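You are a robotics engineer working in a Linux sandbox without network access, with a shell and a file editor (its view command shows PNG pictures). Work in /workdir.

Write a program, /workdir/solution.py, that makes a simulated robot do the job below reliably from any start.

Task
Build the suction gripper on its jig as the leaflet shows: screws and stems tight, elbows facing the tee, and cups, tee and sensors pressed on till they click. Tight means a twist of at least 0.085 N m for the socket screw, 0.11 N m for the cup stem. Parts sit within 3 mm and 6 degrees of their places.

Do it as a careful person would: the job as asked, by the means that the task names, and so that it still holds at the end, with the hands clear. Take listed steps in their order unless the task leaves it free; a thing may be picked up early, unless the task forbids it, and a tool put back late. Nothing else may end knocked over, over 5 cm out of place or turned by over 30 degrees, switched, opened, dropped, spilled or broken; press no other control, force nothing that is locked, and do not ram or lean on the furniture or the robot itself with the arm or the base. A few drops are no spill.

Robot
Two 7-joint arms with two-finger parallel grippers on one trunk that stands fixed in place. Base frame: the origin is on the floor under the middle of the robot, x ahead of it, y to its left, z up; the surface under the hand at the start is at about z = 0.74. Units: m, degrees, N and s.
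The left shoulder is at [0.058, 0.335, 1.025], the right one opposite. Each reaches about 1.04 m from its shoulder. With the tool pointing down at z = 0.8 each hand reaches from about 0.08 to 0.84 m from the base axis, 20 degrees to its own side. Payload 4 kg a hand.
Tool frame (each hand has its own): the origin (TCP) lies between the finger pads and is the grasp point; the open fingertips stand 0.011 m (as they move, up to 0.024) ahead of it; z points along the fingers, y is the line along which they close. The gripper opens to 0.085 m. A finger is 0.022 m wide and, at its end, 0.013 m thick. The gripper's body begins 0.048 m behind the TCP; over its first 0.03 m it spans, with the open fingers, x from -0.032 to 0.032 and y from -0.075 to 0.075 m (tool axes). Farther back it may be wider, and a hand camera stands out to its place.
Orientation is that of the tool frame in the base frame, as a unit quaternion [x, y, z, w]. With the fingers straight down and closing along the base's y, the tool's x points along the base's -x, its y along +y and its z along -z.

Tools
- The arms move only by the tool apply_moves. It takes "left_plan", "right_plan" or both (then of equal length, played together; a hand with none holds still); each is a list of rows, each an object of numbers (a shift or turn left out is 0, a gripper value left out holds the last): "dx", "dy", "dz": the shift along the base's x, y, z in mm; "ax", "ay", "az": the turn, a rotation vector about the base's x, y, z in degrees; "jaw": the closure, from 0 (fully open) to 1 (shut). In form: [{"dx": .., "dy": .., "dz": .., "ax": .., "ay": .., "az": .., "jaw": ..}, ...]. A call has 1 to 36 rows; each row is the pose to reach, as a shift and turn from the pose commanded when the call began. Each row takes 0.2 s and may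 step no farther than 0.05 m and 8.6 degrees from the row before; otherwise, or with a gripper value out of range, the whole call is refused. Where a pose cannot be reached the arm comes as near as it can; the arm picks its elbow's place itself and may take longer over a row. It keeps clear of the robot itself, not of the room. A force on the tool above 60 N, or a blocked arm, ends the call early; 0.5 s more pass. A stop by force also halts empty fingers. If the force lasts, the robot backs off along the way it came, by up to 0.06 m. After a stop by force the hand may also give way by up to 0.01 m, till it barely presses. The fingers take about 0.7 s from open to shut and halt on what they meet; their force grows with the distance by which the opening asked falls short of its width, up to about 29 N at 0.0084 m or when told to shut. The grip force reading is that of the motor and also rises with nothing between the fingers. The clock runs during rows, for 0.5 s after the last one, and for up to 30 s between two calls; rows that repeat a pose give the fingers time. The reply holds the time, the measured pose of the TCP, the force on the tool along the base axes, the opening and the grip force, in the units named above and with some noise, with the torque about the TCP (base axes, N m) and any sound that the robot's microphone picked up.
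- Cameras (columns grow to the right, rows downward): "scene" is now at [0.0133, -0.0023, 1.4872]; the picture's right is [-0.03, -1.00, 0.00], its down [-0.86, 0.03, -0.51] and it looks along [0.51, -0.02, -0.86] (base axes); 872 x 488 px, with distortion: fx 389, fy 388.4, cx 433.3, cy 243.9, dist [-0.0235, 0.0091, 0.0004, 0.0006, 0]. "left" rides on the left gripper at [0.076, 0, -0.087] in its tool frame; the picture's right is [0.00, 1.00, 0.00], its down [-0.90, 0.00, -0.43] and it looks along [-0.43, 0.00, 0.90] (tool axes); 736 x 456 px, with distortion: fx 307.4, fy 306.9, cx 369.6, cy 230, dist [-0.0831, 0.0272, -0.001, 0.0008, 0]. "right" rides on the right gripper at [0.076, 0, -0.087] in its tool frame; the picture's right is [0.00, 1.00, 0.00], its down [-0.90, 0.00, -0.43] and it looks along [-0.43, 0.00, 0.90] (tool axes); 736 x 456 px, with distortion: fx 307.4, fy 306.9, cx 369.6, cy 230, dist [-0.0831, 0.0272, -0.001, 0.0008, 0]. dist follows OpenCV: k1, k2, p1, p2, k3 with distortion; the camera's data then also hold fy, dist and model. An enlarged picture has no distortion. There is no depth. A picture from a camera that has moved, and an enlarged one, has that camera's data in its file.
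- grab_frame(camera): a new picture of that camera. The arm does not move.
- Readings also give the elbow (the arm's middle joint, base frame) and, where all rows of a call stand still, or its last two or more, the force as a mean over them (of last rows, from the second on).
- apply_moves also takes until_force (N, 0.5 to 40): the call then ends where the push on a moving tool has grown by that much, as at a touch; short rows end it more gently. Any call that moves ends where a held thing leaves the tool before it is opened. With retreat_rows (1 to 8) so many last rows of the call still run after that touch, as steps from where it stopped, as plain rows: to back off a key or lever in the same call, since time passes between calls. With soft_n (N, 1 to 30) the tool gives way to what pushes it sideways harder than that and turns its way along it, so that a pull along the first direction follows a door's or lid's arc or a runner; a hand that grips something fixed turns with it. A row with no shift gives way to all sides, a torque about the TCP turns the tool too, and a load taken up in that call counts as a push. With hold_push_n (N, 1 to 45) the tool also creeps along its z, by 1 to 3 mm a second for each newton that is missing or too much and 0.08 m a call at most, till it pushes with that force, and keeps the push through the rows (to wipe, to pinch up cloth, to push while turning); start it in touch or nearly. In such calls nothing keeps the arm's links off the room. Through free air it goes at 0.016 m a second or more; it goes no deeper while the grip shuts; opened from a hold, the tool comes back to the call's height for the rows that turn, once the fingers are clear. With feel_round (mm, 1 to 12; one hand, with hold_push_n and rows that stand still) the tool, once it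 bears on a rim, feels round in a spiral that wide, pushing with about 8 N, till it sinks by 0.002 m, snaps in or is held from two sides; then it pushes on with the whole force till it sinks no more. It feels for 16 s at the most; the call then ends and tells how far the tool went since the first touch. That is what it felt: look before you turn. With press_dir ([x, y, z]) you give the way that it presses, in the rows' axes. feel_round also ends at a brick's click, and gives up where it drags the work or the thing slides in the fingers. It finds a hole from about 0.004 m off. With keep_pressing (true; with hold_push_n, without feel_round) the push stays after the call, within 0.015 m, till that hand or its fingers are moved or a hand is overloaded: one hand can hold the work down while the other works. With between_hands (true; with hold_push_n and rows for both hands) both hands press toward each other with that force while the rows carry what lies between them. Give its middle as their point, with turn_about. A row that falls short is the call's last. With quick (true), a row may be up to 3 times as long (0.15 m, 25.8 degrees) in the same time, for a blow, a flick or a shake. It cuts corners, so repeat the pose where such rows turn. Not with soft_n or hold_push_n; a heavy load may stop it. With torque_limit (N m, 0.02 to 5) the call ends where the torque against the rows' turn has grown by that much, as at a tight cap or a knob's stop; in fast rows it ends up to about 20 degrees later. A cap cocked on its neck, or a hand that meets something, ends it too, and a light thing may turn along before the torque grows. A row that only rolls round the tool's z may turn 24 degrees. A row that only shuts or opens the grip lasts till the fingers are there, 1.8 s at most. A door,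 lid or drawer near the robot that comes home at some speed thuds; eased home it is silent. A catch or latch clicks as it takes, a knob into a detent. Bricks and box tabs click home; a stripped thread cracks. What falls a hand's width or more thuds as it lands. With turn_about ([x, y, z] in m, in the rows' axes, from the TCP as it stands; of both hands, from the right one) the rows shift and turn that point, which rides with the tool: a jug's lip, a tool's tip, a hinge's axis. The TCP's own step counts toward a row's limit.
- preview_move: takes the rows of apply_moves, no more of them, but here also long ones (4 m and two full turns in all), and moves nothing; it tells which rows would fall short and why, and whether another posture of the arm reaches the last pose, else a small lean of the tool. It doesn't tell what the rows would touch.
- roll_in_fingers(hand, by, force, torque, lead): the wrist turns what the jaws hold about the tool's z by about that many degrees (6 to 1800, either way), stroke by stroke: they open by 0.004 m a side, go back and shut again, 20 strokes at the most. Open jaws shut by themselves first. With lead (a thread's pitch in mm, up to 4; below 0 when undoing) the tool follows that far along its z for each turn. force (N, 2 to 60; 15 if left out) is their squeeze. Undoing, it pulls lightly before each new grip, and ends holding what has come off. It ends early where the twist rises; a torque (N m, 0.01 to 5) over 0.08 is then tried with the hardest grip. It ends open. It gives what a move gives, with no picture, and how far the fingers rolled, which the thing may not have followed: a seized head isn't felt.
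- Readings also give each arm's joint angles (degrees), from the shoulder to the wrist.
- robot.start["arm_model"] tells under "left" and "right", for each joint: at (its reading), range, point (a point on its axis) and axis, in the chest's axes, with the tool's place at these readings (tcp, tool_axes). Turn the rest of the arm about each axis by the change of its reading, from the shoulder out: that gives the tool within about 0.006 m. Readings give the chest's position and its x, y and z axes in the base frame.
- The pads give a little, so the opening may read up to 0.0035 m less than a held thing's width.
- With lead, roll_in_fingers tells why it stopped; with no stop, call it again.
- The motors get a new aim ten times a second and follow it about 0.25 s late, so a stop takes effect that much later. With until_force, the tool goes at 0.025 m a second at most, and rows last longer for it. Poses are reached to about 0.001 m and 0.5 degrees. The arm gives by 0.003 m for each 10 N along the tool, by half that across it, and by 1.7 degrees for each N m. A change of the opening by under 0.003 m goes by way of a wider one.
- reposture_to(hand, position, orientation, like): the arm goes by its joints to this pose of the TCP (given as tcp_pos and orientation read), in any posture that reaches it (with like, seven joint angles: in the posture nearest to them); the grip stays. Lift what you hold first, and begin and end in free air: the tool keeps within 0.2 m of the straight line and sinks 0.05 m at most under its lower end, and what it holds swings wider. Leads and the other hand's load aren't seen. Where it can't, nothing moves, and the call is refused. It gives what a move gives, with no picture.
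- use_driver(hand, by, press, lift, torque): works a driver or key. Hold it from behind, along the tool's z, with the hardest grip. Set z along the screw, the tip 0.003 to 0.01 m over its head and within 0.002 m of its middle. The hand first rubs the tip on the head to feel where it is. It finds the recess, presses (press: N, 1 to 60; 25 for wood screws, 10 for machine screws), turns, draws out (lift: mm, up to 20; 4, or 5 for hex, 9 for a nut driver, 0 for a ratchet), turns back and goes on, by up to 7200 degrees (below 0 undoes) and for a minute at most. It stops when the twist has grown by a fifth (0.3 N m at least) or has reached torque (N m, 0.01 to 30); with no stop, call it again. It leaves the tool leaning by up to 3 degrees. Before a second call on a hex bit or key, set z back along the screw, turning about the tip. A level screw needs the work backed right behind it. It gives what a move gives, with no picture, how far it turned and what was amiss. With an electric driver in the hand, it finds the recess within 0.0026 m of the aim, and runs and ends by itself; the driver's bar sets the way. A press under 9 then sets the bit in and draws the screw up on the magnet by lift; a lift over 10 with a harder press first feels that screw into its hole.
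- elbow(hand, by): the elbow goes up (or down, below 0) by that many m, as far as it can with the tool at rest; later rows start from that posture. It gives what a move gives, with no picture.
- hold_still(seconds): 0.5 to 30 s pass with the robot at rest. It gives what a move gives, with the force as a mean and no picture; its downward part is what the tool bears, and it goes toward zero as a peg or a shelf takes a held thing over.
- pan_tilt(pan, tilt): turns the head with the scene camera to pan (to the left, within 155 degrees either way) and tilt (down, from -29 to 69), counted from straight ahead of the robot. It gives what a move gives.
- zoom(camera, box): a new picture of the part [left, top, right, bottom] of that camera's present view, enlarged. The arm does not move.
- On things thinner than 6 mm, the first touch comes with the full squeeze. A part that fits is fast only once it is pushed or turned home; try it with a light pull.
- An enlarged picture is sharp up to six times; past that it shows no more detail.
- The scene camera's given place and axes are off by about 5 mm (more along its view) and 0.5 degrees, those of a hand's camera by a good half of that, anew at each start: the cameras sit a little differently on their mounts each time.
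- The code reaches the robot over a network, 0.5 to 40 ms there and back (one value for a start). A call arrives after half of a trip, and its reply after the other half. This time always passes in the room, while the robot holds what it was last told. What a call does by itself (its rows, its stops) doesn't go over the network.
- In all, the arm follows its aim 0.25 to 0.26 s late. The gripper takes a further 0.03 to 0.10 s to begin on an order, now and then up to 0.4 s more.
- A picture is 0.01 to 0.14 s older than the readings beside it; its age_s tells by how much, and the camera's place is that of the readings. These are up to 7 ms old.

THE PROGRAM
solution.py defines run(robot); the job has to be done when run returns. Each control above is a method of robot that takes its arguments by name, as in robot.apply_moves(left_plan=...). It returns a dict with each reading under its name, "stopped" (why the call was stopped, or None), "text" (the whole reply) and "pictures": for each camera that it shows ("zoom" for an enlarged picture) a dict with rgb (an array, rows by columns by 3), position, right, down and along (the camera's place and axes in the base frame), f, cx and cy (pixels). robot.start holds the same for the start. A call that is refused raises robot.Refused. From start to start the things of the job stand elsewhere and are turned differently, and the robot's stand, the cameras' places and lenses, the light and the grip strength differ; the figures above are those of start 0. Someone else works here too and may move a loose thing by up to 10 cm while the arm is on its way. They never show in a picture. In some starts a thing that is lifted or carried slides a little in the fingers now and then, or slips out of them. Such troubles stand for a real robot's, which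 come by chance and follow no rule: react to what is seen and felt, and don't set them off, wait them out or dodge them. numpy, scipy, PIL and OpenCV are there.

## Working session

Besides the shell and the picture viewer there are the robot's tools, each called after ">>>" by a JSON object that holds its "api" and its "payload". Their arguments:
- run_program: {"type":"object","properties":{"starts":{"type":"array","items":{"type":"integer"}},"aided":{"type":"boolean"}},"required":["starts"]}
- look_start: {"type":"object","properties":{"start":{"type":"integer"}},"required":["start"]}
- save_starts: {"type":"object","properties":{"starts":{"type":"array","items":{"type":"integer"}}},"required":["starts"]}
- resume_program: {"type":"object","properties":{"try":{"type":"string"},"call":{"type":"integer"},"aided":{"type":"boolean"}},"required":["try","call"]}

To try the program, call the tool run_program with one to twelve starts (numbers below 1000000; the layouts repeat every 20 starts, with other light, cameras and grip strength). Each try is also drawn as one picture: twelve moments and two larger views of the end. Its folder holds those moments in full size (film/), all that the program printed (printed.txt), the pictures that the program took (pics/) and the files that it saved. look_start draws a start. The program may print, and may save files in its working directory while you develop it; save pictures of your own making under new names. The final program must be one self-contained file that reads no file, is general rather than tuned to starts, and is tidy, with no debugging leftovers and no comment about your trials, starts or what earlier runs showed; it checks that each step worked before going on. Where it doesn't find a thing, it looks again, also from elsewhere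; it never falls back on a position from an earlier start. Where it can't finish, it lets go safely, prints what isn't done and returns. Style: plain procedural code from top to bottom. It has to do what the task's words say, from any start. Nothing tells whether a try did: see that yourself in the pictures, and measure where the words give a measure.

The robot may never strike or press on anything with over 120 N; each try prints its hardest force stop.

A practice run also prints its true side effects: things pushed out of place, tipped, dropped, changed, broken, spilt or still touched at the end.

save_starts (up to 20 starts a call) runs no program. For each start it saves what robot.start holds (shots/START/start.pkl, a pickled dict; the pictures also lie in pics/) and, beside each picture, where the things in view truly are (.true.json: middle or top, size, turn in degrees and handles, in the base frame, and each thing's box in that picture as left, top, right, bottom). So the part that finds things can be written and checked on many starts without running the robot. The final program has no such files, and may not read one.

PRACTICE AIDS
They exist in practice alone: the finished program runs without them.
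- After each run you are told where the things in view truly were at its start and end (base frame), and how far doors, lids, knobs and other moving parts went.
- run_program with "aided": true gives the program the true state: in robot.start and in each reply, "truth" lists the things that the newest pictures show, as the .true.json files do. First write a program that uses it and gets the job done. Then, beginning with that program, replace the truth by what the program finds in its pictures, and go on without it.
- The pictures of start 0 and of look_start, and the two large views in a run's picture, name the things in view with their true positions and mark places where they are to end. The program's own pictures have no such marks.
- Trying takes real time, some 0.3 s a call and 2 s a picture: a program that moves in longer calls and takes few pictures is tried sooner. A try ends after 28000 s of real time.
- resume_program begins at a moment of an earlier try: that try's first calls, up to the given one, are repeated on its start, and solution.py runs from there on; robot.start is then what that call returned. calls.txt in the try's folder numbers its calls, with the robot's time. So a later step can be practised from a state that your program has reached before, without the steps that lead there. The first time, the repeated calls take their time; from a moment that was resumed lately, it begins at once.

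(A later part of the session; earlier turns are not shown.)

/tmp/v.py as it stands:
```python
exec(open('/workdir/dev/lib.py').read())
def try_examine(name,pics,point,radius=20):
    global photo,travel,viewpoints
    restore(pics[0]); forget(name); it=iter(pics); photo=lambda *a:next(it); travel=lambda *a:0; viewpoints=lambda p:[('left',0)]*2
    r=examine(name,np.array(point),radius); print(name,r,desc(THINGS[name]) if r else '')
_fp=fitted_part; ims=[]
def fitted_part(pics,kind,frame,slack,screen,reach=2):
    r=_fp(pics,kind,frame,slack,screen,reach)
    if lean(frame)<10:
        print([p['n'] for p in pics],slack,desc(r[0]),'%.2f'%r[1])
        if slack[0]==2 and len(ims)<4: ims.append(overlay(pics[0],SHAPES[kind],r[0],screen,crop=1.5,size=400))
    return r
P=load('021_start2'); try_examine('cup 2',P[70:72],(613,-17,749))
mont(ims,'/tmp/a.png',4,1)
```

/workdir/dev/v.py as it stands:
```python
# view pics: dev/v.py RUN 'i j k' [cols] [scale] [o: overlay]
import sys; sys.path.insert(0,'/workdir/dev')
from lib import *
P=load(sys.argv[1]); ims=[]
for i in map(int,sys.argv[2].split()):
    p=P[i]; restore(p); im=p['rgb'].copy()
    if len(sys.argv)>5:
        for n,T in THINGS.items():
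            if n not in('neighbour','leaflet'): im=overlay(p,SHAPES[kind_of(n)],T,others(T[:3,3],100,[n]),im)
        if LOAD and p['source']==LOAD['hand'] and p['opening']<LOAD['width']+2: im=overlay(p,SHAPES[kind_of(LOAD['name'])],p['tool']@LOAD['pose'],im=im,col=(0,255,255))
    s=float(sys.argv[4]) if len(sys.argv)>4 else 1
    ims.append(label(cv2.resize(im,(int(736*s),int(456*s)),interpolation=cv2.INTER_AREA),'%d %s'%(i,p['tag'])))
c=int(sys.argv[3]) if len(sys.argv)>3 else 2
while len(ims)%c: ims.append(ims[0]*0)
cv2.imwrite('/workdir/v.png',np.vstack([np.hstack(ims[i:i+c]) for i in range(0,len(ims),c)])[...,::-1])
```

```bash
cd /workdir; cat src/b_parts.py src/e_survey.py
```

```text
# ---------------------------------------------------------------- the parts and the bench

def both(make):
    return joined(make(-1), make(1))


def sideways(shape, z, yaw=0):
    return placed(shape, pose(z=z, yaw=yaw, pitch=90))


TRAY_SLOTS = {"dowel 1": (-82.5, -54, 5), "dowel 2": (-27.5, -54, 5), "screw 1": (-82.5, 0, 5),
              "screw 2": (-82.5, 54, 5), "stem 1": (-27.5, 0, 7), "stem 2": (-27.5, 54, 7), "sensor 1": (27.5, 0, 7),
              "sensor 2": (27.5, 54, 7), "tee": (82, -40, 7, 90), "key": (88, 56, 14)}
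BAR_HOLES = [(0, 0, 4.28)] + [(s * x, s * y, radius) for s in (-1, 1) for x, y, radius in
                              ((18, 0, 3.5), (0, 14, 4.4), (55, 0, 4.28), (87, 0, 4.28))]

SHAPES = dict(
    block=joined(box(-26, 26, -22, 22, 0, 40), circle(0, 0, 0, 10.3, -1),
                 both(lambda s: joined(circle(18 * s, 0, 40, 3.3), circle(0, 14 * s, 40, 4.4)))),
    dowel=joined(turned((2.9, 0), (3.9, 1.4), (3.9, 22.6), (2.9, 24)),
                 circle(0, 0, 0, 2.9, -1, 0.5), circle(0, 0, 24, 2.9, 1, 0.5)),
    bar=joined(box(-100, 100, -21.8, 21.8, 0, 8, RED, 0.8), both(lambda s: circle(55 * s, 0, 8, 7.8, 1, 1.5)),
               *(circle(x, y, 4 + 4 * side, radius, side, 1.5) for x, y, radius in BAR_HOLES for side in (1, -1))),
    screw=joined(turned((2.4, 0, DARK), (2.9, 0.8), (2.9, 14), (4.8, 14), (4.8, 19.7), (4.5, 20)),
                 circle(0, 0, 20, 3.1, 1, 0.8)),
    stem=joined(turned((2.8, 0), (4, 1.2), (4, 8)), prism(around(6, 9.75, 8), around(6, 9.75, 20)),
                turned((4.44, 20), (4.44, 48.5), (3.3, 50)), circle(0, 0, 50, 2.9, 1, 0.6)),
    elbow=joined(turned((8.4, 0, DARK), (8.85, 0.5), (8.85, 12.6), (8.5, 13)),
                 circle(0, 0, 13, 4.9), circle(0, 0, 0, 4.9, -1),
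                 sideways(turned((5.8, 6, DARK), (5.8, 19.5), (5.95, 19.7, BLUE), (5.95, 22.5)), 6.5)),
    spacer=joined(turned((7.6, 0, BRASS), (7.92, 0.5), (7.92, 9.5), (7.6, 10)),
                  circle(0, 0, 10, 7.6), circle(0, 0, 0, 7.6, -1), circle(0, 0, 10, 5.1), circle(0, 0, 0, 5.1, -1)),
    cup=turned((8, 0, GREEN), (8, 7.6), (7, 8), (9.4, 10.6), (7, 13.5), (10.75, 17.8)),
    tee=joined(turned((2.5, 0), (3.8, 1.2), (3.8, 8), (7, 8, DARK), (7, 35.3), (6.4, 36)),
               both(lambda s: sideways(turned((5.8, 4, DARK), (5.8, 11.9), (5.9, 12, BLUE), (5.9, 14),
                                              (3, 14, PLAIN), (3, 30.7)), 25.8, 90 + 90 * s))),
    sensor=turned((2.9, 0), (3.9, 1.2), (3.9, 7.4), (5.95, 7.4), (5.95, 40.8, ORANGE), (5.95, 52.4), (5.4, 53)),
    jig=joined(box(-94.8, 94.8, -59.8, 59.8, 0, 15.6), turned((16, 15.6), (16, 41.6)),
               box(-8.5, 8.5, -5.8, 5.8, 42, 61.5)),
    tray=joined(box(-105, 105, -80, 80, 0, 14), *(circle(x, y, 14, 4.3, 1, 2) for x, y, *_ in TRAY_SLOTS.values())),
    key=joined(turned((9, 0), (9, 34), (4, 34), (4, 86), step=2), box(-12, 12, -40, 40, 85, 105)),
    rest=joined(box(-80, 80, -25, 25, 0, 4), both(lambda s: box(70 * s - 4, 70 * s + 4, -25, 25, 4, 16))),
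    leaflet=placed(joined(box(0, 4, -210, 210, 0, 300), box(-0.6, 0, -177, -63, 31, 56, RED),
                          box(-0.3, 0, -174, -66, 9, 78, DARK)), pose(z=4, pitch=30)),
    neighbour=joined(box(-140, 60, -700, -440, 0, 14), box(60, 260, -700, -460, 0, 75)))

# grip: height of the fingertips over the foot; closings: the step between the directions to grip it from;
# period: the turn that leaves it the same; entry, seat: height of its foot over the table where it first meets
# its counterpart, and when home; inside: the depth at which it has found its way in;
# fallen, propped: how it may come to lie, flat or against something, as (tilt, turn about its own axis).
Part = collections.namedtuple("Part", "grip closings period entry seat inside fallen propped")


def tilts(angles, spins=(0,)):
    return list(itertools.product(angles, spins))


ASLANT = (15, 30, 45, 60, 75, 105, 120, 135, 150, 165)
PARTS = dict(
    block=Part(22, 90, 180, 62, 42, 18, [(90, 0), (90, 90), (180, 0)], tilts((20, 45, 70, 110, 135, 160), (0, 90))),
    dowel=Part(14.5, 15, 15, 82, 70, 9, [(90, 0)], tilts(ASLANT[:5])),
    bar=Part(1.3, 180, 180, 94, 82, 10, tilts((4.5, 9)), tilts((14, 21, 28, 35)) + tilts((15, 30, 50, 70, 90), [90])),
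    screw=Part(14.5, 15, 15, 90, 76, 5, [(82, 0), (180, 0)], tilts(ASLANT)),
    stem=Part(28, 15, 15, 90, 82.5, 1.8, [(90, 30), (98, 30)], tilts(ASLANT, [30])),
    elbow=Part(1.5, 90, 360, 133, 102.5, 4, [(90, 90)], tilts((30, 60), (0, 90, 180)) + tilts([90], (45, 70, 135))),
    spacer=Part(1.5, 15, 15, 133, 115.5, 4, [(90, 0)], tilts((22, 45, 68))),
    cup=Part(3, 15, 15, 133, 125.5, 1.8, [(80, 0), (180, 0)], tilts((25, 50, 105, 130, 155))),
    tee=Part(21, 180, 180, 90, 82, 1.8, [(90, 90), (180, 0)], tilts((45, 70, 90, 110, 140), (50, 70, 90, 110, 130))),
    sensor=Part(34, 15, 15, 90, 82, 1.8, [(90, 0), (180, 0)], tilts(ASLANT)))
ROUND = ("dowel", "screw", "spacer", "cup", "sensor")
PINS = ("dowel", "screw", "stem", "tee", "sensor")
CLICKING = ("cup", "tee", "sensor")
FASTENED = ("screw", "stem", *CLICKING)

# length: how far it screws in; strokes: the long turns that run it down; tight: the twist in N m that the job asks for.
Thread = collections.namedtuple("Thread", "length strokes tight")
THREADS = dict(screw=Thread(5.5, 6, 0.085), stem=Thread(3.7, 3, 0.11))

# The leaflet's steps: each part with its seat (x, y, turn) on the assembly.
STEPS = {"block": (0, 0, 0), "dowel 1": (0, -14, 0), "dowel 2": (0, 14, 0), "bar": (0, 0, 0),
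         "screw 1": (-18, 0, 0), "screw 2": (18, 0, 0), "stem 1": (-55, 0, 0), "stem 2": (55, 0, 0),
         "elbow 1": (-55, 0, 0), "elbow 2": (55, 0, 180), "spacer 1": (-55, 0, 0), "spacer 2": (55, 0, 0),
         "cup 1": (-55, 0, 0), "cup 2": (55, 0, 0), "tee": (0, 0, 0), "sensor 1": (-87, 0, 0), "sensor 2": (87, 0, 0)}
LOOSE = ("bar", "block", "cup 1", "cup 2", "elbow 1", "elbow 2", "spacer 1", "spacer 2")
TABLE = 740.0

STATE = {}
THINGS = {}
BODIES = {}
LAST_SEEN = {}
BUILT = []
FLAWS = []


def kind_of(name):
    return name.split()[0]


def put(name, frame):
    """Notes where a thing is."""
    body = placed(SHAPES[kind_of(name)], frame)
    centre = carried(frame, middle(SHAPES[kind_of(name)]))
    THINGS[name], LAST_SEEN[name] = frame, centre
    BODIES[name] = dict(body, centre=centre, radius=norm(body["corners"] - centre, axis=1).max())


def forget(name):
    THINGS.pop(name, None)
    BODIES.pop(name, None)


def seat_of(name, height=0.0):
    """The part's pose when it is built in, or that far over it."""
    x, y, yaw = STEPS[name]
    return STATE["assembly"] @ pose(x, y, PARTS[kind_of(name)].seat + height, yaw)


def note_assembly(frame):
    """Notes where the spigot is and how the parts on it are turned."""
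    STATE["assembly"] = pose(*frame[:2, 3], TABLE, heading(frame[:3, 0]))
    put("jig", pose(*frame[:2, 3], TABLE, heading(THINGS["jig"][:3, 0])))
    for name in BUILT:
        put(name, seat_of(name))


def others(point, radius, without=()):
    """The bodies of the things near a point, to hide what lies behind them."""
    return dict(NOTHING, planes=np.concatenate([NOTHING["planes"]] + [
        body["planes"] for name, body in BODIES.items()
        if name not in without and norm(body["centre"] - point) < radius + body["radius"]]))


def distance(shape, frame, body):
    points = carried(frame, thinned(shape["edges"], 700)[:, :3])
    return min(gaps(points, body["planes"]).min(),
               gaps(carried(inv(frame), thinned(body["edges"], 500)[:, :3]), shape["planes"]).min())


def apart_from_things(shape, frame, without, enough):
    """How near the shape at this pose comes to a thing, up to enough."""
    bodies = [body for name, body in BODIES.items() if name not in without]
    for body, rough in zip(bodies, gaps(carried(inv(frame), [body["centre"] for body in bodies]), shape["planes"])):
        if rough - body["radius"] < enough:
            enough = min(enough, distance(shape, frame, body))
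    return enough


def clearance(shape, frame, without=(), enough=12.0):
    """How near the shape at this pose comes to the table or to a thing on it, up to enough."""
    return apart_from_things(shape, frame, without, min(carried(frame, shape["corners"])[:, 2].min() - TABLE, enough))


def resting(kind, point, yaw=0, tilt=0, spin=0):
    """The part's pose when it lies like that with its middle over a point of a level surface."""
    frame = pose(yaw=yaw, pitch=tilt) @ pose(yaw=spin)
    centre = carried(frame, middle(SHAPES[kind]))
    return nudged(frame, np.subtract(point, (*centre[:2], carried(frame, SHAPES[kind]["corners"])[:, 2].min())))


def ways_to_rest(kind, attitude, step):
    """The part's poses on a level surface in this attitude, turned every way, with its middle over the origin."""
    period = 360 if attitude[0] % 180 else 1 if kind in ROUND else 60 if kind == "stem" else PARTS[kind].period
    return [resting(kind, (0, 0, 0), yaw, *attitude) for yaw in np.arange(0, period, step)]


def free_places(kind, points):
    """The places over and under these points where such a part may have come to rest."""
    points = points * (1, 1, 0) + (0, 0, TABLE)
    planes = others(points.mean(0), np.ptp(points, axis=0).max() + 100)["planes"]
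    places = [points[gaps(points + (0, 0, 5), planes) > 0.5]] + [points + (0, 0, 16)] * (kind == "bar")
    for name, height in (("jig", 16), ("tray", 14), ("rest", 4), ("block", 40), ("bar", 8)):
        if name in THINGS:
            flat = points + (0, 0, THINGS[name][2, 3] + height - TABLE)
            borne = gaps(flat - (0, 0, 2), BODIES[name]["planes"]) < 0
            places.append(flat[borne & (gaps(flat + (0, 0, 5), planes) > 0.5)])
    for name, slot in TRAY_SLOTS.items():
        place = carried(THINGS["tray"], [slot[:3]])
        if kind_of(name) == kind and name not in THINGS and norm((points - place)[:, :2], axis=1).min() < 5:
            places.append(place + grid(2, 1))
    return np.vstack(places)


# ---------------------------------------------------------------- finding the things

# How well a part has to fit its pictures, from 0 to 2.
POSSIBLE, LIKELY, SURE = 0.58, 0.8, 1.2


def overview():
    """Enlarged pictures of the whole work area from the head, with both arms out of the way."""
    for hand in HANDS:
        park(hand)
    return [photo("scene", point, 290) for point in STATE["views"]]


def work_area(step):
    ticks = np.meshgrid(np.arange(-175, 350, step), np.arange(-440, 480, step), [0.0])
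    return np.array(ticks).reshape(3, -1).T + THINGS["jig"][:3, 3]


def size_of(kind):
    return norm(np.ptp(SHAPES[kind]["corners"], axis=0))


def search_step(kind):
    return dict(bar=6.0, block=4.0).get(kind, 2.5)


def centred(kind, frame):
    """The part's shape about its middle, and the pose of that middle."""
    centre = pose(*middle(SHAPES[kind]))
    return placed(SHAPES[kind], inv(centre)), frame @ centre


def fitted_part(pictures, kind, frame, slack, screen, reach=2.0):
    shape, guess = centred(kind, frame)
    seen, share = fitted(pictures, shape, guess, slack, screen, reach)
    return seen @ inv(guess) @ frame, share


def fittest(*found):
    """The best of some pairs of a fit and a pose."""
    return max(found, key=lambda pair: pair[0])


def pixels_from(marks):
    return cv2.distanceTransform((~marks).astype(np.uint8), cv2.DIST_L2, 3)


def known_marks(picture):
    """The pixels that known things take up: the edges of the big flat ones, and all of the others and of the hands."""
    eye, marks = picture["camera"][:3, 3], np.zeros(picture["rgb"].shape[:2], np.uint8)
    screen, wholes = joined(*BODIES.values()), []
    for name, body in BODIES.items():
        if name in ("jig", "tray", "rest", "block", "bar"):
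            pixels = project(picture, outline(body, np.eye(4), eye, screen, 1500)[:, :3])
            marks[tuple(pixels[within(picture, pixels, 0)].astype(int).T[::-1])] = 1
        else:
            wholes.append(body["centre"] + 1.06 * (body["corners"] - body["centre"]))
    for hand, frame in picture["hands"].items():
        pieces = carried(frame, gripper(WIDE)["corners"]).reshape(-1, 8, 3)
        wholes += list(pieces[:8] if hand == picture["source"] else pieces)
    for corners in wholes:
        cv2.fillConvexPoly(marks, cv2.convexHull(project(picture, corners).astype(np.int32)), 1)
    return marks > 0


def unexplained(picture, point, keep=0.0):
    """The picture with only that share of its edge field kept at the things that are known, and a map of the rest."""
    free = pixels_from(known_marks(picture)) > 2.5 * pixels_per_mm(picture, point)
    return dict(picture, field=edge_field(picture) * np.maximum(free, keep, dtype=np.float32)[..., None], free=free)


def colours_of(kind):
    return set(SHAPES[kind]["skin"][:, 6]) - {PLAIN}


def novelty(picture, kind, point):
    """For each pixel, how much there is round it of the part's colours and of edges that do not all run one way."""
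    blur = functools.partial(cv2.GaussianBlur, ksize=(0, 0), sigmaX=pixels_per_mm(picture, point) * size_of(kind) / 4)
    field = picture["field"] * np.clip((norm(picture["field"], axis=2, keepdims=True) - 0.45) / 0.3, 0, 1)
    result = blur(norm(field, axis=2)) - norm(blur(field), axis=2) + 0.2 * (kind == "bar")
    for colour in colours_of(kind):
        share = blur(colour_map(picture, colour) * picture["free"])
        result *= 3 * share if kind == "bar" else 0.3 + np.minimum(10 * share, 1)
    return result


def spots(kind, pictures, points, least, before=None):
    """The places near these points where the pictures show something unknown like that part, the likeliest first."""
    places, centre = free_places(kind, points) + (0, 0, 6), points.mean(0)
    planes, scores = joined(*BODIES.values())["planes"], np.zeros(len(places))
    for i, picture in enumerate(pictures):
        merit = novelty(unexplained(picture, centre), kind, centre)
        merit -= novelty(before[i], kind, centre) if before else 0
        scores = np.maximum(scores, ndimage.map_coordinates(merit, project(picture, places).T[::-1], order=1))
    found = []
    while scores.max() > least and len(found) < 6:
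        best = places[scores.argmax()]
        shown = in_sight(best[None] + (0, 0, 4), pictures[0]["camera"][:3, 3], planes)[0]
        scores[norm(places - best, axis=1) < (15 + size_of(kind) / 2 if shown else 6)] = 0
        found += [best] * int(shown)
    return found


def find_fixture(name, picture, centre, yaws, radius, step):
    guesses = [pose(*centre[:2], TABLE, yaw) for yaw in yaws]
    frame, _ = best_match(picture, SHAPES[name], guesses, grid(radius, step), step)
    frame, share = fitted([picture], SHAPES[name], frame, (2 * step, 2 * step, 0, 0, 0, 4), reach=step)
    put(name, frame)
    return share > 0.3


def measure_fixture(name, hand):
    """Looks at the jig or the tray from close by."""
    frame = THINGS[name]
    travel(hand, downward(*frame[:2, 3] + (15, 0), TRAVEL - 30, 0), WIDE)
    picture = photo(hand, frame[:3, 3], 300)
    screen = hiding(picture, frame[:3, 3], [name])
    guesses = [nudged(frame, turn=(0, 0, angle)) for angle in (-2, 0, 2)]
    frame, _ = best_match(picture, SHAPES[name], guesses, grid(30, 2), 2, screen)
    frame, share = fitted([picture], SHAPES[name], frame, (3, 3, 0, 0, 0, 2), screen)
    put(name, frame)
    return share > 0.4


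def find_loose_part(name, pictures):
    """Looks for a part that stands upright on the mat, or for the bar on its rest, and notes the likeliest one."""
    kind, found = kind_of(name), [(0.14, None)]
    shape, step = SHAPES[kind], search_step(kind)
    guesses = ways_to_rest(kind, (0, 0), np.degrees(2.6 * step / size_of(kind)))
    places = free_places(kind, work_area(step))
    places = places[places[:, 2] == TABLE + 16 * (kind == "bar")]
    outward = [abs(project(picture, places) / picture["rgb"].shape[1::-1] - 0.5).max(1) for picture in pictures]
    for i, picture in enumerate(pictures):
        shifts = places[(np.argmin(outward, axis=0) == i) & (outward[i] < 0.5)]
        centre, screen = shifts.mean(0), hiding(picture, shifts.mean(0), radius=400)
        for colour in sorted(colours_of(kind))[:1]:
            apart = pixels_from(colour_map(picture, colour) > 0.3) / pixels_per_mm(picture, centre)
            shifts = shifts[ndimage.map_coordinates(apart, project(picture, shifts + (0, 0, 5)).T[::-1], order=0) < 12]
        if len(shifts):
            scores = searched(unexplained(picture, centre), shape, guesses, shifts, step)
            for frame, score in peaks(scores, guesses, shifts, 8 * step, 10):
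                shown = in_sight(carried(frame, shape["corners"]), picture["camera"][:3, 3], screen["planes"])
                if score > 0.15 and shown.mean() > 0.4:
                    frame, share = fitted_part([picture], kind, frame, (6, 6, 0, 0, 0, 8), screen, 1.5 * step)
                    found.append((score * share, frame))
    frame = fittest(*found)[1]
    if frame is not None:
        put(name, frame)
        if name == "bar":
            put("rest", at_height(frame, TABLE))


def survey():
    """Sets up the cameras and finds all things. Tells whether the jig and the tray were found."""
    for hand in HANDS:
        park(hand)
        set_opening(hand, WIDE)
        calibrate(hand)
    MOUNTS["scene"] = np.eye(4)
    wide, near = photo("scene"), photo("scene", (450, 0, TABLE), 620)
    if not find_fixture("jig", near, (450, 0), range(60, 121, 5), 260, 6):
        return False
    if not find_fixture("tray", near, THINGS["jig"][:2, 3] + (40, 230), range(-44, 45, 4), 150, 6):
        return False
    STATE["views"] = [THINGS["jig"][:3, 3] + (x, y, 0) for x in (-35, 170) for y in (-280, 0, 280)]
    pictures = overview()
    rough = THINGS["jig"][:3, 3] + THINGS["tray"][:3, 3]
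    if not (measure_fixture("tray", "left") and measure_fixture("jig", "left")):
        return False

    centre = pose(*(THINGS["jig"][:3, 3] + THINGS["tray"][:3, 3]) / 2)
    known = placed(joined(BODIES["jig"], BODIES["tray"]), inv(centre))
    seen, _ = fitted([near, *pictures], known, pose(*rough / 2), (10, 10, 8, 0.5, 0.5, 0.7), reach=6)
    MOUNTS["scene"] = centre @ inv(seen)
    for picture in (wide, *pictures):
        picture["camera"] = MOUNTS["scene"] @ picture["camera"]

    note_assembly(THINGS["jig"])
    find_fixture("leaflet", wide, THINGS["jig"][:2, 3] + (270, 0), range(-30, 31, 3), 220, 8)
    put("neighbour", pose(*THINGS["jig"][:3, 3]))
    for name, slot in TRAY_SLOTS.items():
        put(name, THINGS["tray"] @ pose(*slot))
    for name in LOOSE:
        find_loose_part(name, pictures)
    STATE["overview"] = [unexplained(picture, point) for picture, point in zip(pictures, STATE["views"])]
    return True


def fit_of(kind, score, share):
    """How well a part fits, from 0 to 2. A dowel is so small and plain that much else looks like it."""
    return score + min(share, 2 * score) - 0.2 * (kind == "dowel")


def matched(picture, kind, frame, radius, turns, screen):
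    """Finds the part within that radius and those turns of a pose. Gives its pose, and how well it fits."""
    shape, guess = centred(kind, frame)
    guesses = [nudged(guess, turn=(0, 0, angle)) for angle in turns]
    seen, score = best_match(picture, shape, guesses, grid(radius, 1), 1, screen)
    seen, share = fitted([picture], shape, seen, (2, 2, 0, 0, 0, 8), screen, 1.5)
    return seen @ inv(guess) @ frame, fit_of(kind, score, share)


def faced(picture, frame):
    """The bar's pose, turned over if need be: only its top has brass rings round the holes for the stems."""
    taken_for_top = (picture["camera"][:3, 3] - frame[:3, 3]) @ frame[:3, 2] > 0
    pixels = project(picture, carried(frame, [grid(15, 1) + (x, 0, 4) for x in (-55, 55)]))
    red, brass = (sampled(colour_map(picture, colour), pixels) for colour in (RED, BRASS))
    is_top = np.mean((brass > 0.7) & (red < 0.3), axis=1).max() > 0.05
    return frame @ pose(z=8, roll=180) if red.mean(1).max() > 0.6 and is_top != taken_for_top else frame


def look(hand, name):
    """Measures a part from close by, near where it was thought to be. Tells whether it is there, unless hidden."""
    kind, centre = kind_of(name), BODIES[name]["centre"]
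    picture = photo(hand, centre, min(size_of(kind) + 50, 190))
    screen = hiding(picture, centre, [name])
    if in_sight(BODIES[name]["corners"], picture["camera"][:3, 3], screen["planes"]).mean() < 0.25:
        return True
    span = 0 if kind in ROUND and lean(THINGS[name]) < 10 else 30 if kind == "stem" else 12
    turns = np.linspace(-span, span, 1 + 2 * int(span * size_of(kind) / 250))
    frame, fit = matched(picture, kind, THINGS[name], 14, turns, screen)
    if fit > POSSIBLE:
        put(name, faced(picture, frame) if name == "bar" else frame)
    return fit > POSSIBLE


def viewpoints(point):
    """Pairs of a hand and a pose from which its camera sees the place, from one side after another."""
    near = "left" if point[1] > THINGS["jig"][1, 3] - 60 else "right"
    for hand, yaw in itertools.product((near, OTHER[near]), (0, 90, 180, 45, 135, -90, -135)):
        goal = downward(*point[:2], TRAVEL - 25, yaw * SIDE[hand]) @ pose(x=55)
        eye = carried(goal, MOUNTS[hand][:3, 3])
        if (posture(hand, goal) is not None and clearance(gripper(WIDE), goal) > 10
                and in_sight(point + [(0, 0, 0), (0, 0, 10)], eye, others(point, 150)["planes"]).any()):
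            yield hand, goal


def agreement(pictures, kind, frame, share, screen):
    """How well the pictures bear out the part at this pose."""
    corners = carried(frame, SHAPES[kind]["corners"])
    weights = [(in_sight(corners, picture["camera"][:3, 3], screen["planes"])
                & within(picture, project(picture, corners))).mean() + 0.01 for picture in pictures]
    scores = [best_match(picture, SHAPES[kind], [frame], grid(1.5, 0.75), 1, screen)[1] for picture in pictures]
    return fit_of(kind, np.average(scores, weights=weights), share) * min(max(weights) / 0.6, 1)


def likely_poses(kind, pictures, shifts, attitudes, turn, each):
    """The rough poses that fit the pictures best, so many for each attitude at the most."""
    step, found = search_step(kind) * 0.8, []
    for attitude in attitudes:
        guesses = ways_to_rest(kind, attitude, min(np.degrees(turn * step / size_of(kind)), 20))
        scores = sum(searched(picture, SHAPES[kind], guesses, shifts, step) for picture in pictures)
        found += peaks(scores, guesses, shifts, 3 * step, each)
    return [frame for frame, _ in sorted(found, key=lambda pair: -pair[1])[:8]]


def settled(kind, frame, without):
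    """The pose raised out of whatever the part seems to be sunk into, if a little will do."""
    raised = (nudged(frame, (0, 0, z)) for z in np.arange(0, 4.1, 0.5))
    return next((near for near in raised if clearance(SHAPES[kind], near, without) > -0.3), frame)


def rated(kind, pictures, guess, movable, free):
    """Fits the part to the pictures from a guess, free or on its level. Gives how well it fits, and its pose."""
    step, screen = search_step(kind), others(guess[:3, 3], 150, movable)
    slack, reach = ((4, 4, 3, 10, 10, 10), 1.6 * step) if free else ((4, 4, 0, 0, 0, 8), 1.2 * step)
    frame, share = fitted_part(pictures, kind, guess, slack, screen, reach)
    without = ["rest", *movable] + ["tray"] * int(lean(frame) < 32)
    overlap = max(-2 - clearance(SHAPES[kind], frame, without), 0)
    return agreement(pictures, kind, frame, share, screen) - 0.1 * free - 0.06 * overlap, settled(kind, frame, without)


def recognised(kind, pictures, point, radius, movable):
    """How well the part fits near the point, and its pose: flat, or propped against something, or caught anyhow."""
    part, best = PARTS[kind], (0.0, None)
    shifts = free_places(kind, point + grid(radius, search_step(kind) * 0.8))
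    pictures = [unexplained(picture, point, 0.35) for picture in pictures]
    for attitudes, turn, each, ways in (([(0, 0), *part.fallen], 2.6, 3, (False, True)), (part.propped, 4, 2, [True])):
        if len(shifts) and best[0] < SURE:
            guesses = likely_poses(kind, pictures, shifts, attitudes, turn, each)
            best = fittest(best, *(rated(kind, pictures, guess, movable, free) for guess in guesses for free in ways))
    centre, last = pose(*middle(SHAPES[kind])), 0.35
    while last < best[0] < LIKELY + 0.2:
        last, frame = best[0] + 0.02, best[1] @ centre
        guesses = [nudged(frame, (0, 0, z), 15 * axis) @ inv(centre) for z in (-3, 3) for axis in around(6, 1, 0)]
        best = fittest(best, *(rated(kind, pictures, guess, movable, True) for guess in guesses))
    return best


def examine(name, point, again=True):
    """Looks at a place from two sides. Gives how well the part fits there, and its pose.

    A doubtful fit away from the middle of the pictures gets a look of its own.
    """
    kind, pictures = kind_of(name), []
    radius = 18 + size_of(kind) / 5
    for hand, goal in itertools.islice(viewpoints(point), 2):
        travel(hand, goal, WIDE)
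        pictures.append(photo(hand, point, size_of(kind) + 2 * radius + 10))
    movable = [other for other in LOOSE if other not in BUILT and size_of(kind) > 75]
    fit, frame = recognised(kind, pictures, point, radius, movable) if pictures else (0.0, None)
    centre = point if frame is None else carried(frame, middle(SHAPES[kind]))
    if again and 0.4 < fit < SURE and norm((centre - point)[:2]) > radius / 2:
        return fittest((fit, frame), examine(name, centre, False))
    return fit, frame


def spots_from_hand(kind, point, sides, least):
    for hand, goal in itertools.islice(viewpoints(np.array([*point[:2], TABLE + 150])), *sides):
        travel(hand, goal, WIDE)
        point = np.array([*point[:2], TABLE + 20])
        yield from spots(kind, [photo(hand, point, 300)], point + grid(150, 3), least)


def rounds_of_leads(kind, last):
    """Places at which a part that has gone may be, in rounds: near where it was last, from the head, and all over."""
    yield spots_from_hand(kind, last, [1], 0.05)
    pictures = overview()
    yield spots(kind, pictures, work_area(3), 0.02, STATE["overview"])
    yield spots_from_hand(kind, THINGS["jig"][:3, 3], [3], 0.04)
    yield spots(kind, pictures, work_area(3), 0.02)
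    yield spots_from_hand(kind, last, [1, 4], 0.015)
    for point in sorted(work_area(200) + (90, 60, 0), key=lambda point: norm(point - last)):
        yield spots_from_hand(kind, point, [1], 0.04)


def search(name, failures):
    """Looks for a part that is not where it was, and notes its pose. Tells whether it was found.

    Each failure to grip it at a place makes that place less likely. A loose part that was thought to be
    in the same place must have been pushed off, and is forgotten.
    """
    kind, visited, best = kind_of(name), [], (0.0, None)
    for count, leads in enumerate(rounds_of_leads(kind, LAST_SEEN.get(name, THINGS["jig"][:3, 3]))):
        for point in leads:
            if all(norm(point - other) > 12 for other in visited):
                visited.append(point)
                fit, frame = examine(name, point)
                doubt = 0.08 * sum(norm((place - point)[:2]) < 25 for place in failures)
                best = fittest(best, (fit - min(doubt, 0.3), frame))
            if best[0] > LIKELY:
                break
        if best[0] > (LIKELY if count < 2 else POSSIBLE):
            put(name, best[1])
            for other in [other for other in LOOSE if other in THINGS and other not in (name, *BUILT)]:
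                if distance(SHAPES[kind], THINGS[name], BODIES[other]) < -2.5:
                    forget(other)
            return True
    return False
```

```bash
cd /workdir; python3 dev/v.py 030_start62 '70 71 72 73 74 75' 2 0.9 o
```

```text
(no output)
```

View /workdir/v.png

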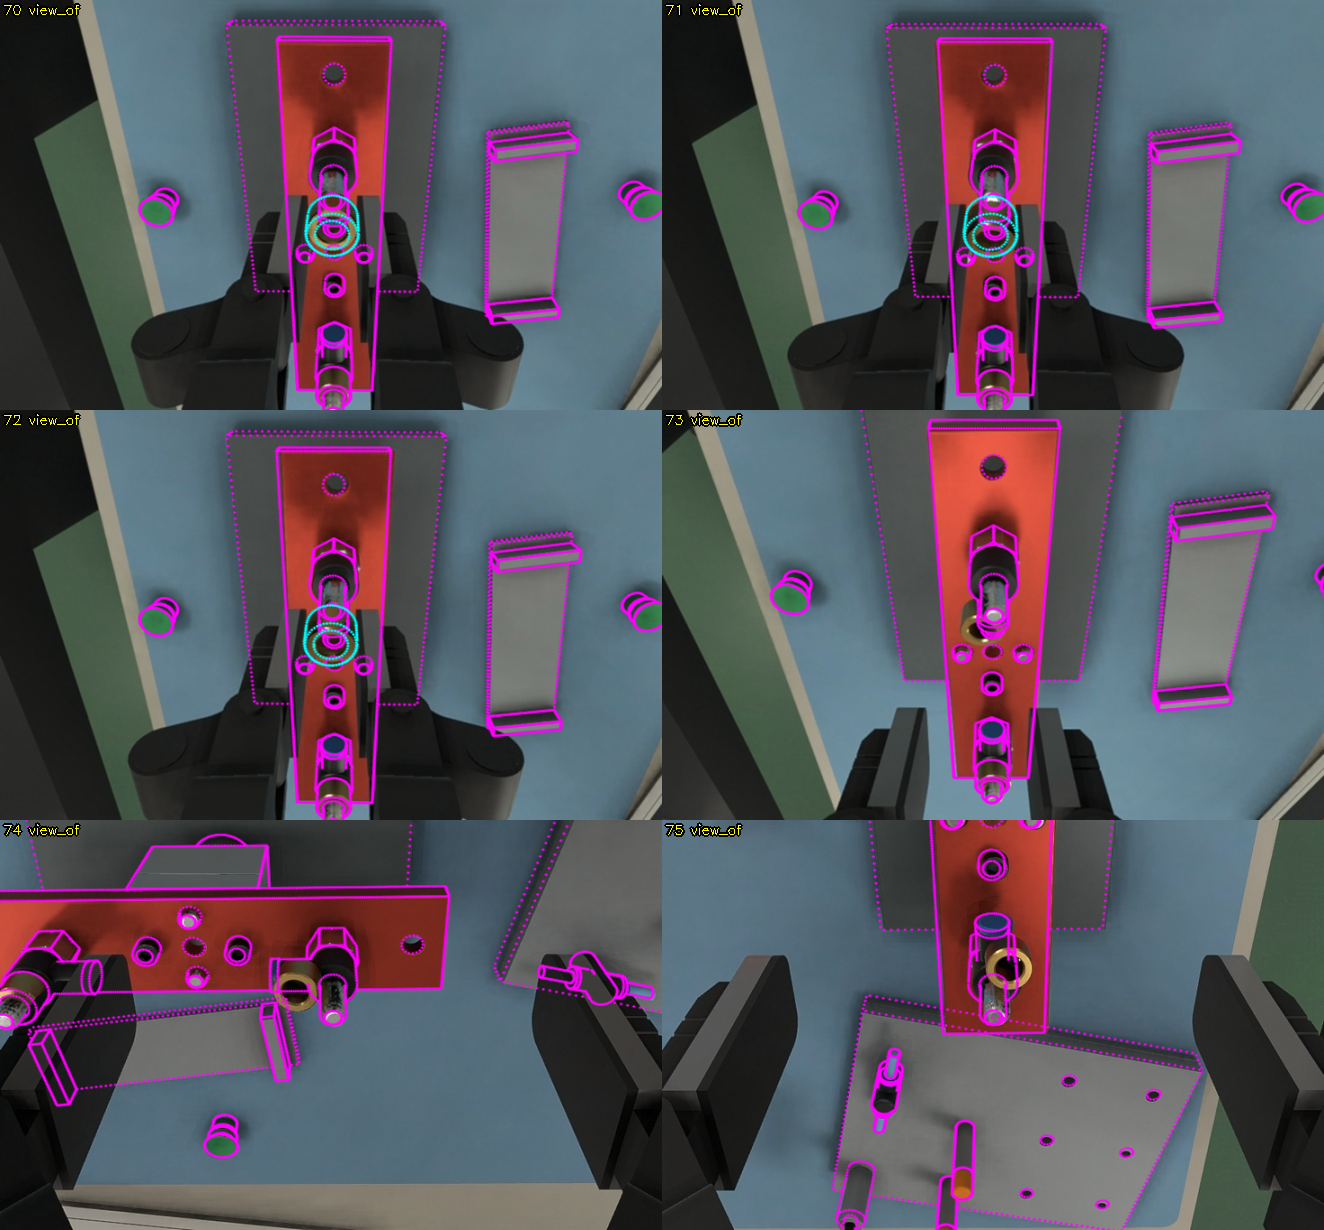

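```bash
cd /workdir; python3 dev/crop.py 030_start62:411,53,880:67:60 030_start62:411,53,880:70:60 030_start62:411,53,880:71:60 030_start62:411,53,880:72:60; cat src/g_handling.py
```

```text
# ---------------------------------------------------------------- picking up and carrying

# The part in the fingers: its name, the hand, its pose in the tool's frame and its width between the pads.
LOAD = {}
SET_DOWN_AT = []


def holding():
    return opening(LOAD["hand"]) > 2 and reading(LOAD["hand"], "gripper_force") > 8


def load_pose():
    return tool(LOAD["hand"]) @ LOAD["pose"]


def load_shape():
    return joined(gripper(round(LOAD["width"])), placed(SHAPES[kind_of(LOAD["name"])], LOAD["pose"]))


def load_screen(picture):
    """What hides the scene from the camera of the hand that holds the part."""
    held = placed(SHAPES[kind_of(LOAD["name"])], LOAD["pose"])
    return placed(joined(fingers(picture["opening"]), held), picture["tool"])


def close_on(hand, width, less=4):
    """Shuts the fingers, and tells whether they met something of that width, or by so much less."""
    return max(width - less, 2.5) < set_opening(hand, 0) < width + 3


def withdraw(hand, width, back=None):
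    """Opens the fingers and draws the tool back along its own axis."""
    set_opening(hand, min(width, WIDE))
    glide(hand, AIMS[hand][0] @ pose(z=-(back or (70 if lean(tool(hand)) < 170 else 35))))


def pick(name, grip):
    """Looks at the part and grips it. Tells whether it is between the fingers."""
    hand, before = grip.hand, THINGS[name]
    far, near = grip.pose @ pose(z=-70), grip.pose @ pose(z=-35)
    if not travel(hand, far, grip.width + grip.spare):
        return False
    glide(hand, near)
    if not look(hand, name):
        forget(name)
        glide(hand, far)
        return False
    goal = THINGS[name] @ inv(before) @ grip.pose
    if norm(goal[:3, 3] - grip.pose[:3, 3]) > 6 or norm(turn_between(grip.pose, goal)) > 10:
        glide(hand, far)
        return False
    glide(hand, goal @ pose(z=-30))
    goal = goal if grip.use == "build in" else nudged(goal, (0, 0, -0.5))
    glide(hand, goal, step=5, until_force=6)
    if not (arrived(hand, goal) and close_on(hand, grip.width, 70 if grip.use == "set down" else 4)):
        forget(name)
        withdraw(hand, grip.width + grip.spare)
        return False
    held = inv(goal) @ THINGS[name]
    held = nudged(held, ((inv(tool(hand)) @ THINGS[name])[:3, 3] - held[:3, 3]) * (1, 0, 1))
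    LOAD.update(name=name, hand=hand, pose=held, prior=held, width=min(grip.width, opening(hand) + 2.5))
    forget(name)
    return True


def way_out(hand):
    """A shift that takes the gripped part off its support and out from under whatever stands over it."""
    start, shape, hop = AIMS[hand][0], load_shape(), np.array([0, 0, 4])
    plain = (0, 0, 14) if lean(start) > 170 else 60 * unit(np.array([0, 0, 0.2]) - start[:3, 2])
    least = clearance(shape, nudged(start, hop), enough=1) - 1
    for way in (np.array(plain), *(way for length in (15, 30, 50, 80) for way in around(12, length, 4))):
        shifts = (*spaced(hop, way, 6), *spaced(way, way + (0, 0, 140), 6))
        if all(clearance(shape, nudged(start, shift), enough=1) > least for shift in shifts):
            return hop, way
    return hop, plain


def lift(hand, shifts):
    start = AIMS[hand][0]
    glide(hand, *(nudged(start, shift) for shift in shifts), step=4, until_force=15)


def clear_height(shape, frame, margin):
    """The lowest height, from the pose's own upward, at which the shape passes over all things."""
    z = frame[2, 3] + max(TABLE + 16 + margin - carried(frame, shape["corners"])[:, 2].min(), 0)
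    while z < TRAVEL + 40:
        space = clearance(shape, at_height(frame, z), enough=margin)
        if space >= margin:
            break
        z += max(margin - space, 5)
    return z


def way_to(hand, goal):
    """The poses on the straight way to the goal, turning the way round that the wrist's range allows."""
    spin = SIDE[hand] * (reading(hand, "joint angles") - posture(hand, goal))[[4, 6]].sum()
    return [AIMS[hand][0], *route(AIMS[hand][0], goal, 20, spin)]


def carry(goal, margin=8):
    """Takes the held part to a pose of the tool, over the things on the way. Tells whether it got there."""
    hand, shape = LOAD["hand"], load_shape()
    for _ in range(3):
        if posture(hand, goal) is None or not holding():
            return False
        start, way = AIMS[hand][0], way_to(hand, goal)
        heights = [clear_height(shape, at_height(frame, min(start[2, 3], goal[2, 3])), margin) for frame in way]
        heights = ndimage.maximum_filter1d(heights, 3, mode="nearest")
        heights = [max(heights - 25 * abs(np.arange(len(way)) - i)) for i in range(len(way))]
        way = [at_height(frame, z) for frame, z in zip(way, heights)]
        way[-1] = at_height(goal, max(heights[-1], goal[2, 3]))
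        follow(hand, route(start, way[0], 20) + way[:-1] + route(way[-2], way[-1]) + route(way[-1], goal, 20))
        if arrived(hand, goal):
            return holding()
    return False


def contact():
    """Where the pads touch the held part, in the tool's frame, and how long that contact is along the fingers."""
    points = carried(LOAD["prior"], SHAPES[kind_of(LOAD["name"])]["edges"][:, :3])
    points = points[points[:, 2] < tip(LOAD["width"])]
    depths = points[abs(points[:, 1]) > abs(points[:, 1]).max() - 0.3, 2]
    return pose(z=depths.mean()), np.ptp(depths)


def measure_load(picture):
    """Finds from its hand's picture how the part sits in the fingers, where it may have tipped, slid or swung."""
    pads, length = contact()
    to_load, least = inv(pads) @ LOAD["prior"], 0.0
    shape = placed(SHAPES[kind_of(LOAD["name"])], to_load)
    view, screen = dict(picture, camera=MOUNTS[LOAD["hand"]]), fingers(picture["opening"])
    shifts = np.array([(x, 0, z) for x in np.arange(-3.2, 3.3, 0.8) for z in np.arange(-4.8, 16, 0.8)])
    unlikely = 0.01 * shifts[:, 0] ** 2 + np.minimum(0.02 * shifts[:, 2] ** 2, 0.1)
    tips, tipping = ((-4, 0, 4), 7) if length < 2 else ([0], 1)
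    for swings in ([0], range(-30, 31, 3)):
        guesses = [nudged(pads, turn=(a, b, 0)) for a in tips for b in swings]
        guess, _ = best_of(searched(view, shape, guesses, shifts, 0.8, screen) - unlikely[:, None], guesses, shifts)
        prior = guess if least or abs(guess[2, 3] - pads[2, 3]) > 2.5 else pads
        seen, share = fitted([view], shape, guess, (1.4, 0.25, 0.45, tipping, 1.2, 3), screen, 1.5, prior)
        if share >= least:
            LOAD.update(pose=seen @ to_load, prior=prior @ to_load)
        if share > 0.55:
            return
        least = share + 0.2


def room_to_set_down(goal):
    """How much room the hand has to put its part down at this pose, and to come back for it from any side."""
    hand, shape = LOAD["hand"], SHAPES[kind_of(LOAD["name"])]
    if posture(hand, goal, 20) is None or posture(hand, goal @ pose(z=-70)) is None:
        return 0.0
    space = apart_from_things(shape, goal @ LOAD["pose"], (), 9 * AMPLE) / 9
    if space < 1 or any(posture(hand, frame, 0) is None for frame in way_to(hand, goal)[3::3]):
        return 0.0
    return min(space, room(load_shape(), goal), room(load_shape(), goal @ pose(z=-70)))


def set_down():
    """Puts the held part on a free place of the mat that was not used before: upright if it can, a pin flat."""
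    name, hand, corners, options = LOAD["name"], LOAD["hand"], load_shape()["corners"], []
    leaning, _ = laying(kind_of(name), LOAD["pose"], LOAD["width"])
    for x, y, turn in itertools.product(range(-45, 191, 39), range(-300, 301, 50), range(-135, 181, 45)):
        goal = pose(yaw=tool_yaw(tool(hand)) + turn) @ leaning
        place = THINGS["jig"][:2, 3] + (x, y) - carried(goal @ LOAD["pose"], middle(SHAPES[kind_of(name)]))[:2]
        goal = nudged(goal, (*place, TABLE + 1 - carried(goal, corners)[:, 2].min()))
        options.append((norm(goal[:3, 3] - tool(hand)[:3, 3]) + abs(turn), goal))
    for _ in range(2):
        goal = roomiest([(cost + 300 * sum(norm(goal[:3, 3] - place) < 70 for place in SET_DOWN_AT), goal)
                         for cost, goal in options], room_to_set_down)
        if goal is None or not holding():
            break
        SET_DOWN_AT.append(goal[:3, 3])
        if carry(nudged(goal, (0, 0, 30)), 20):
            break
    if holding():
        glide(hand, nudged(AIMS[hand][0], (0, 0, TABLE - 1 - carried(tool(hand), corners)[:, 2].min())),
              step=2, until_force=3)
    LAST_SEEN[name] = carried(load_pose(), middle(SHAPES[kind_of(name)]))
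    withdraw(hand, LOAD["width"] + 16)


def pushes(name):
    """Strokes of the shut fingers that push the part into the open: first and last pose, each pair with its cost."""
    centre, corners = BODIES[name]["centre"], BODIES[name]["corners"]
    planes, sky = others(centre, 250, [name])["planes"], np.vstack([around(16, 150, z) for z in (40, 90, 200, 500)])
    for way in around(12, 1, 0):
        end = centre + 35 * way
        if not in_sight(end[None], centre, planes)[0]:
            continue
        openness = in_sight(end + sky, end, planes).mean()
        for yaw, pitch, roll in itertools.product(range(0, 360, 30), (0, -15, 15, -35, 35, -55, 55), (0, -25, 25)):
            frame = pose(yaw=yaw, pitch=180 + pitch) @ pose(roll=roll)
            ends = carried(frame, rectangle(11, -14, 14, tip(0)))
            ends = ends[ends[:, 2] < ends[:, 2].min() + 3]
            frame = nudged(frame, (*(centre - ends.mean(0))[:2], corners[:, 2].min() + 1.5 - ends[:, 2].min()))
            touch = nudged(frame, -way * (max((centre - corners) @ way) + max((ends - ends.mean(0)) @ way)))
            stroke = nudged(touch, -8 * way), nudged(touch, 30 * way)
            yield 0.3 * abs(pitch) + 0.5 * abs(roll) - 200 * openness, stroke


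def room_to_push(name, hand, first, last):
    far = first @ pose(z=-70)
    way = [(first, []), (last, [name]), *((frame, []) for frame in (first @ pose(z=-35), far, nudged(far, (0, 0, 50))))]
    way += [(frame, [name]) for frame in (*route(first, last, 14), last @ pose(z=-35), last @ pose(z=-70))]
    if all(room(gripper(0), *station) > 1.5 for station in way):
        return AMPLE * all(posture(hand, frame, 12) is not None for frame in (first, last, far, aloft(hand, far)))
    return 0.0


def push_out(name):
    """Pushes a part that offers no grip out of its corner, and forgets its place. Tells whether there was a way."""
    options = [(cost - 0.1 * SIDE[hand] * stroke[0][1, 3], (hand, *stroke))
               for cost, stroke in pushes(name) for hand in HANDS]
    best = roomiest(options, lambda option: room_to_push(name, *option))
    if not best or not travel(best[0], best[1] @ pose(z=-70), 0):
        return False
    hand, first, last = best
    forget(name)
    glide(hand, first, step=5, until_force=6)
    if arrived(hand, first):
        glide(hand, last, step=3, until_force=8)
    glide(hand, AIMS[hand][0] @ pose(z=-70))
    return True


def clear_away(name):
    """Takes the nearest other part from beside one that offers no grip. Tells whether there was one to take."""
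    loose = [other for other in STEPS if other in THINGS and other not in (name, *BUILT)]
    for gap, other in sorted((distance(SHAPES[kind_of(name)], THINGS[name], BODIES[other]), other) for other in loose):
        grip = choose_grip(other, []) if gap < 25 else None
        if grip:
            if pick(other, grip):
                lift(grip.hand, way_out(grip.hand))
                set_down()
            return True
    return False


def top_width(name):
    edges = SHAPES[kind_of(name)]["edges"]
    return np.ptp(edges[edges[:, 2] > PARTS[kind_of(name)].grip, 1])


def room_to_meet(give, take):
    giver, hand_open = LOAD["hand"], gripper(round(top_width(LOAD["name"])) + 18)
    take = give @ LOAD["pose"] @ take
    if posture(giver, give, 15) is None or posture(OTHER[giver], take, 15) is None:
        return 0.0
    ways = (frame @ pose(z=-back) for frame in (give, take) for back in (0, 60, 120))
    return min(clearance(load_shape(), give), *(clearance(hand_open, frame) for frame in ways)) - 7.5


def meeting(name):
    """Poses at which the part can pass to the other hand: the giver's, and the taker's in the part's frame.

    The hands meet in a V at a pin, and face to face at the bar.
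    """
    part, options = PARTS[kind_of(name)], []
    gripped = 0 if part.closings == 180 else heading(LOAD["pose"][1, :3])
    slant, step, count = (90, 90, 4) if name == "bar" else (45, 5, 1)
    for x, y, z in itertools.product((40, 100, -10), (-190, -240, -140), range(90, 240, 20)):
        place = pose(*THINGS["jig"][:3, 3] + (x, y, z), roll=slant * SIDE[LOAD["hand"]])
        gives = [place @ pose(yaw=spin) @ inv(LOAD["pose"]) for spin in range(0, 360, step)]
        for give, closing in itertools.product(sorted(gives, key=lambda frame: frame[2, 2])[:count],
                                               range(0, 360, max(part.closings, 90))):
            take = pose(z=part.grip, yaw=gripped + closing, pitch=180) @ pose(z=-tip(top_width(name)))
            options.append((z + 0.1 * abs(x - 40) + 0.1 * abs(y + 190), (give, take)))
    return roomiest(options, lambda poses: room_to_meet(*poses))


def hand_over():
    """Passes the held part to the other hand, which takes it from its top."""
    name, giver, taker = LOAD["name"], LOAD["hand"], OTHER[LOAD["hand"]]
    plan, width = meeting(name), top_width(name)
    if not plan or not carry(plan[0]):
        return False
    goal = load_pose() @ plan[1]
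    if not swing(taker, aloft(taker, goal @ pose(z=-120))):
        return False
    glide(taker, goal @ pose(z=-120), goal @ pose(z=-35), width=width + 14)
    if holding():
        glide(taker, goal, step=4, until_force=6)
    if not (holding() and arrived(taker, goal) and close_on(taker, width)):
        withdraw(taker, width + 14, 120)
        park(taker)
        return False
    withdraw(giver, LOAD["width"] + 12, 120)
    park(giver)
    LOAD.update(hand=taker, pose=inv(plan[1]), prior=inv(plan[1]), width=width)
    return True
```

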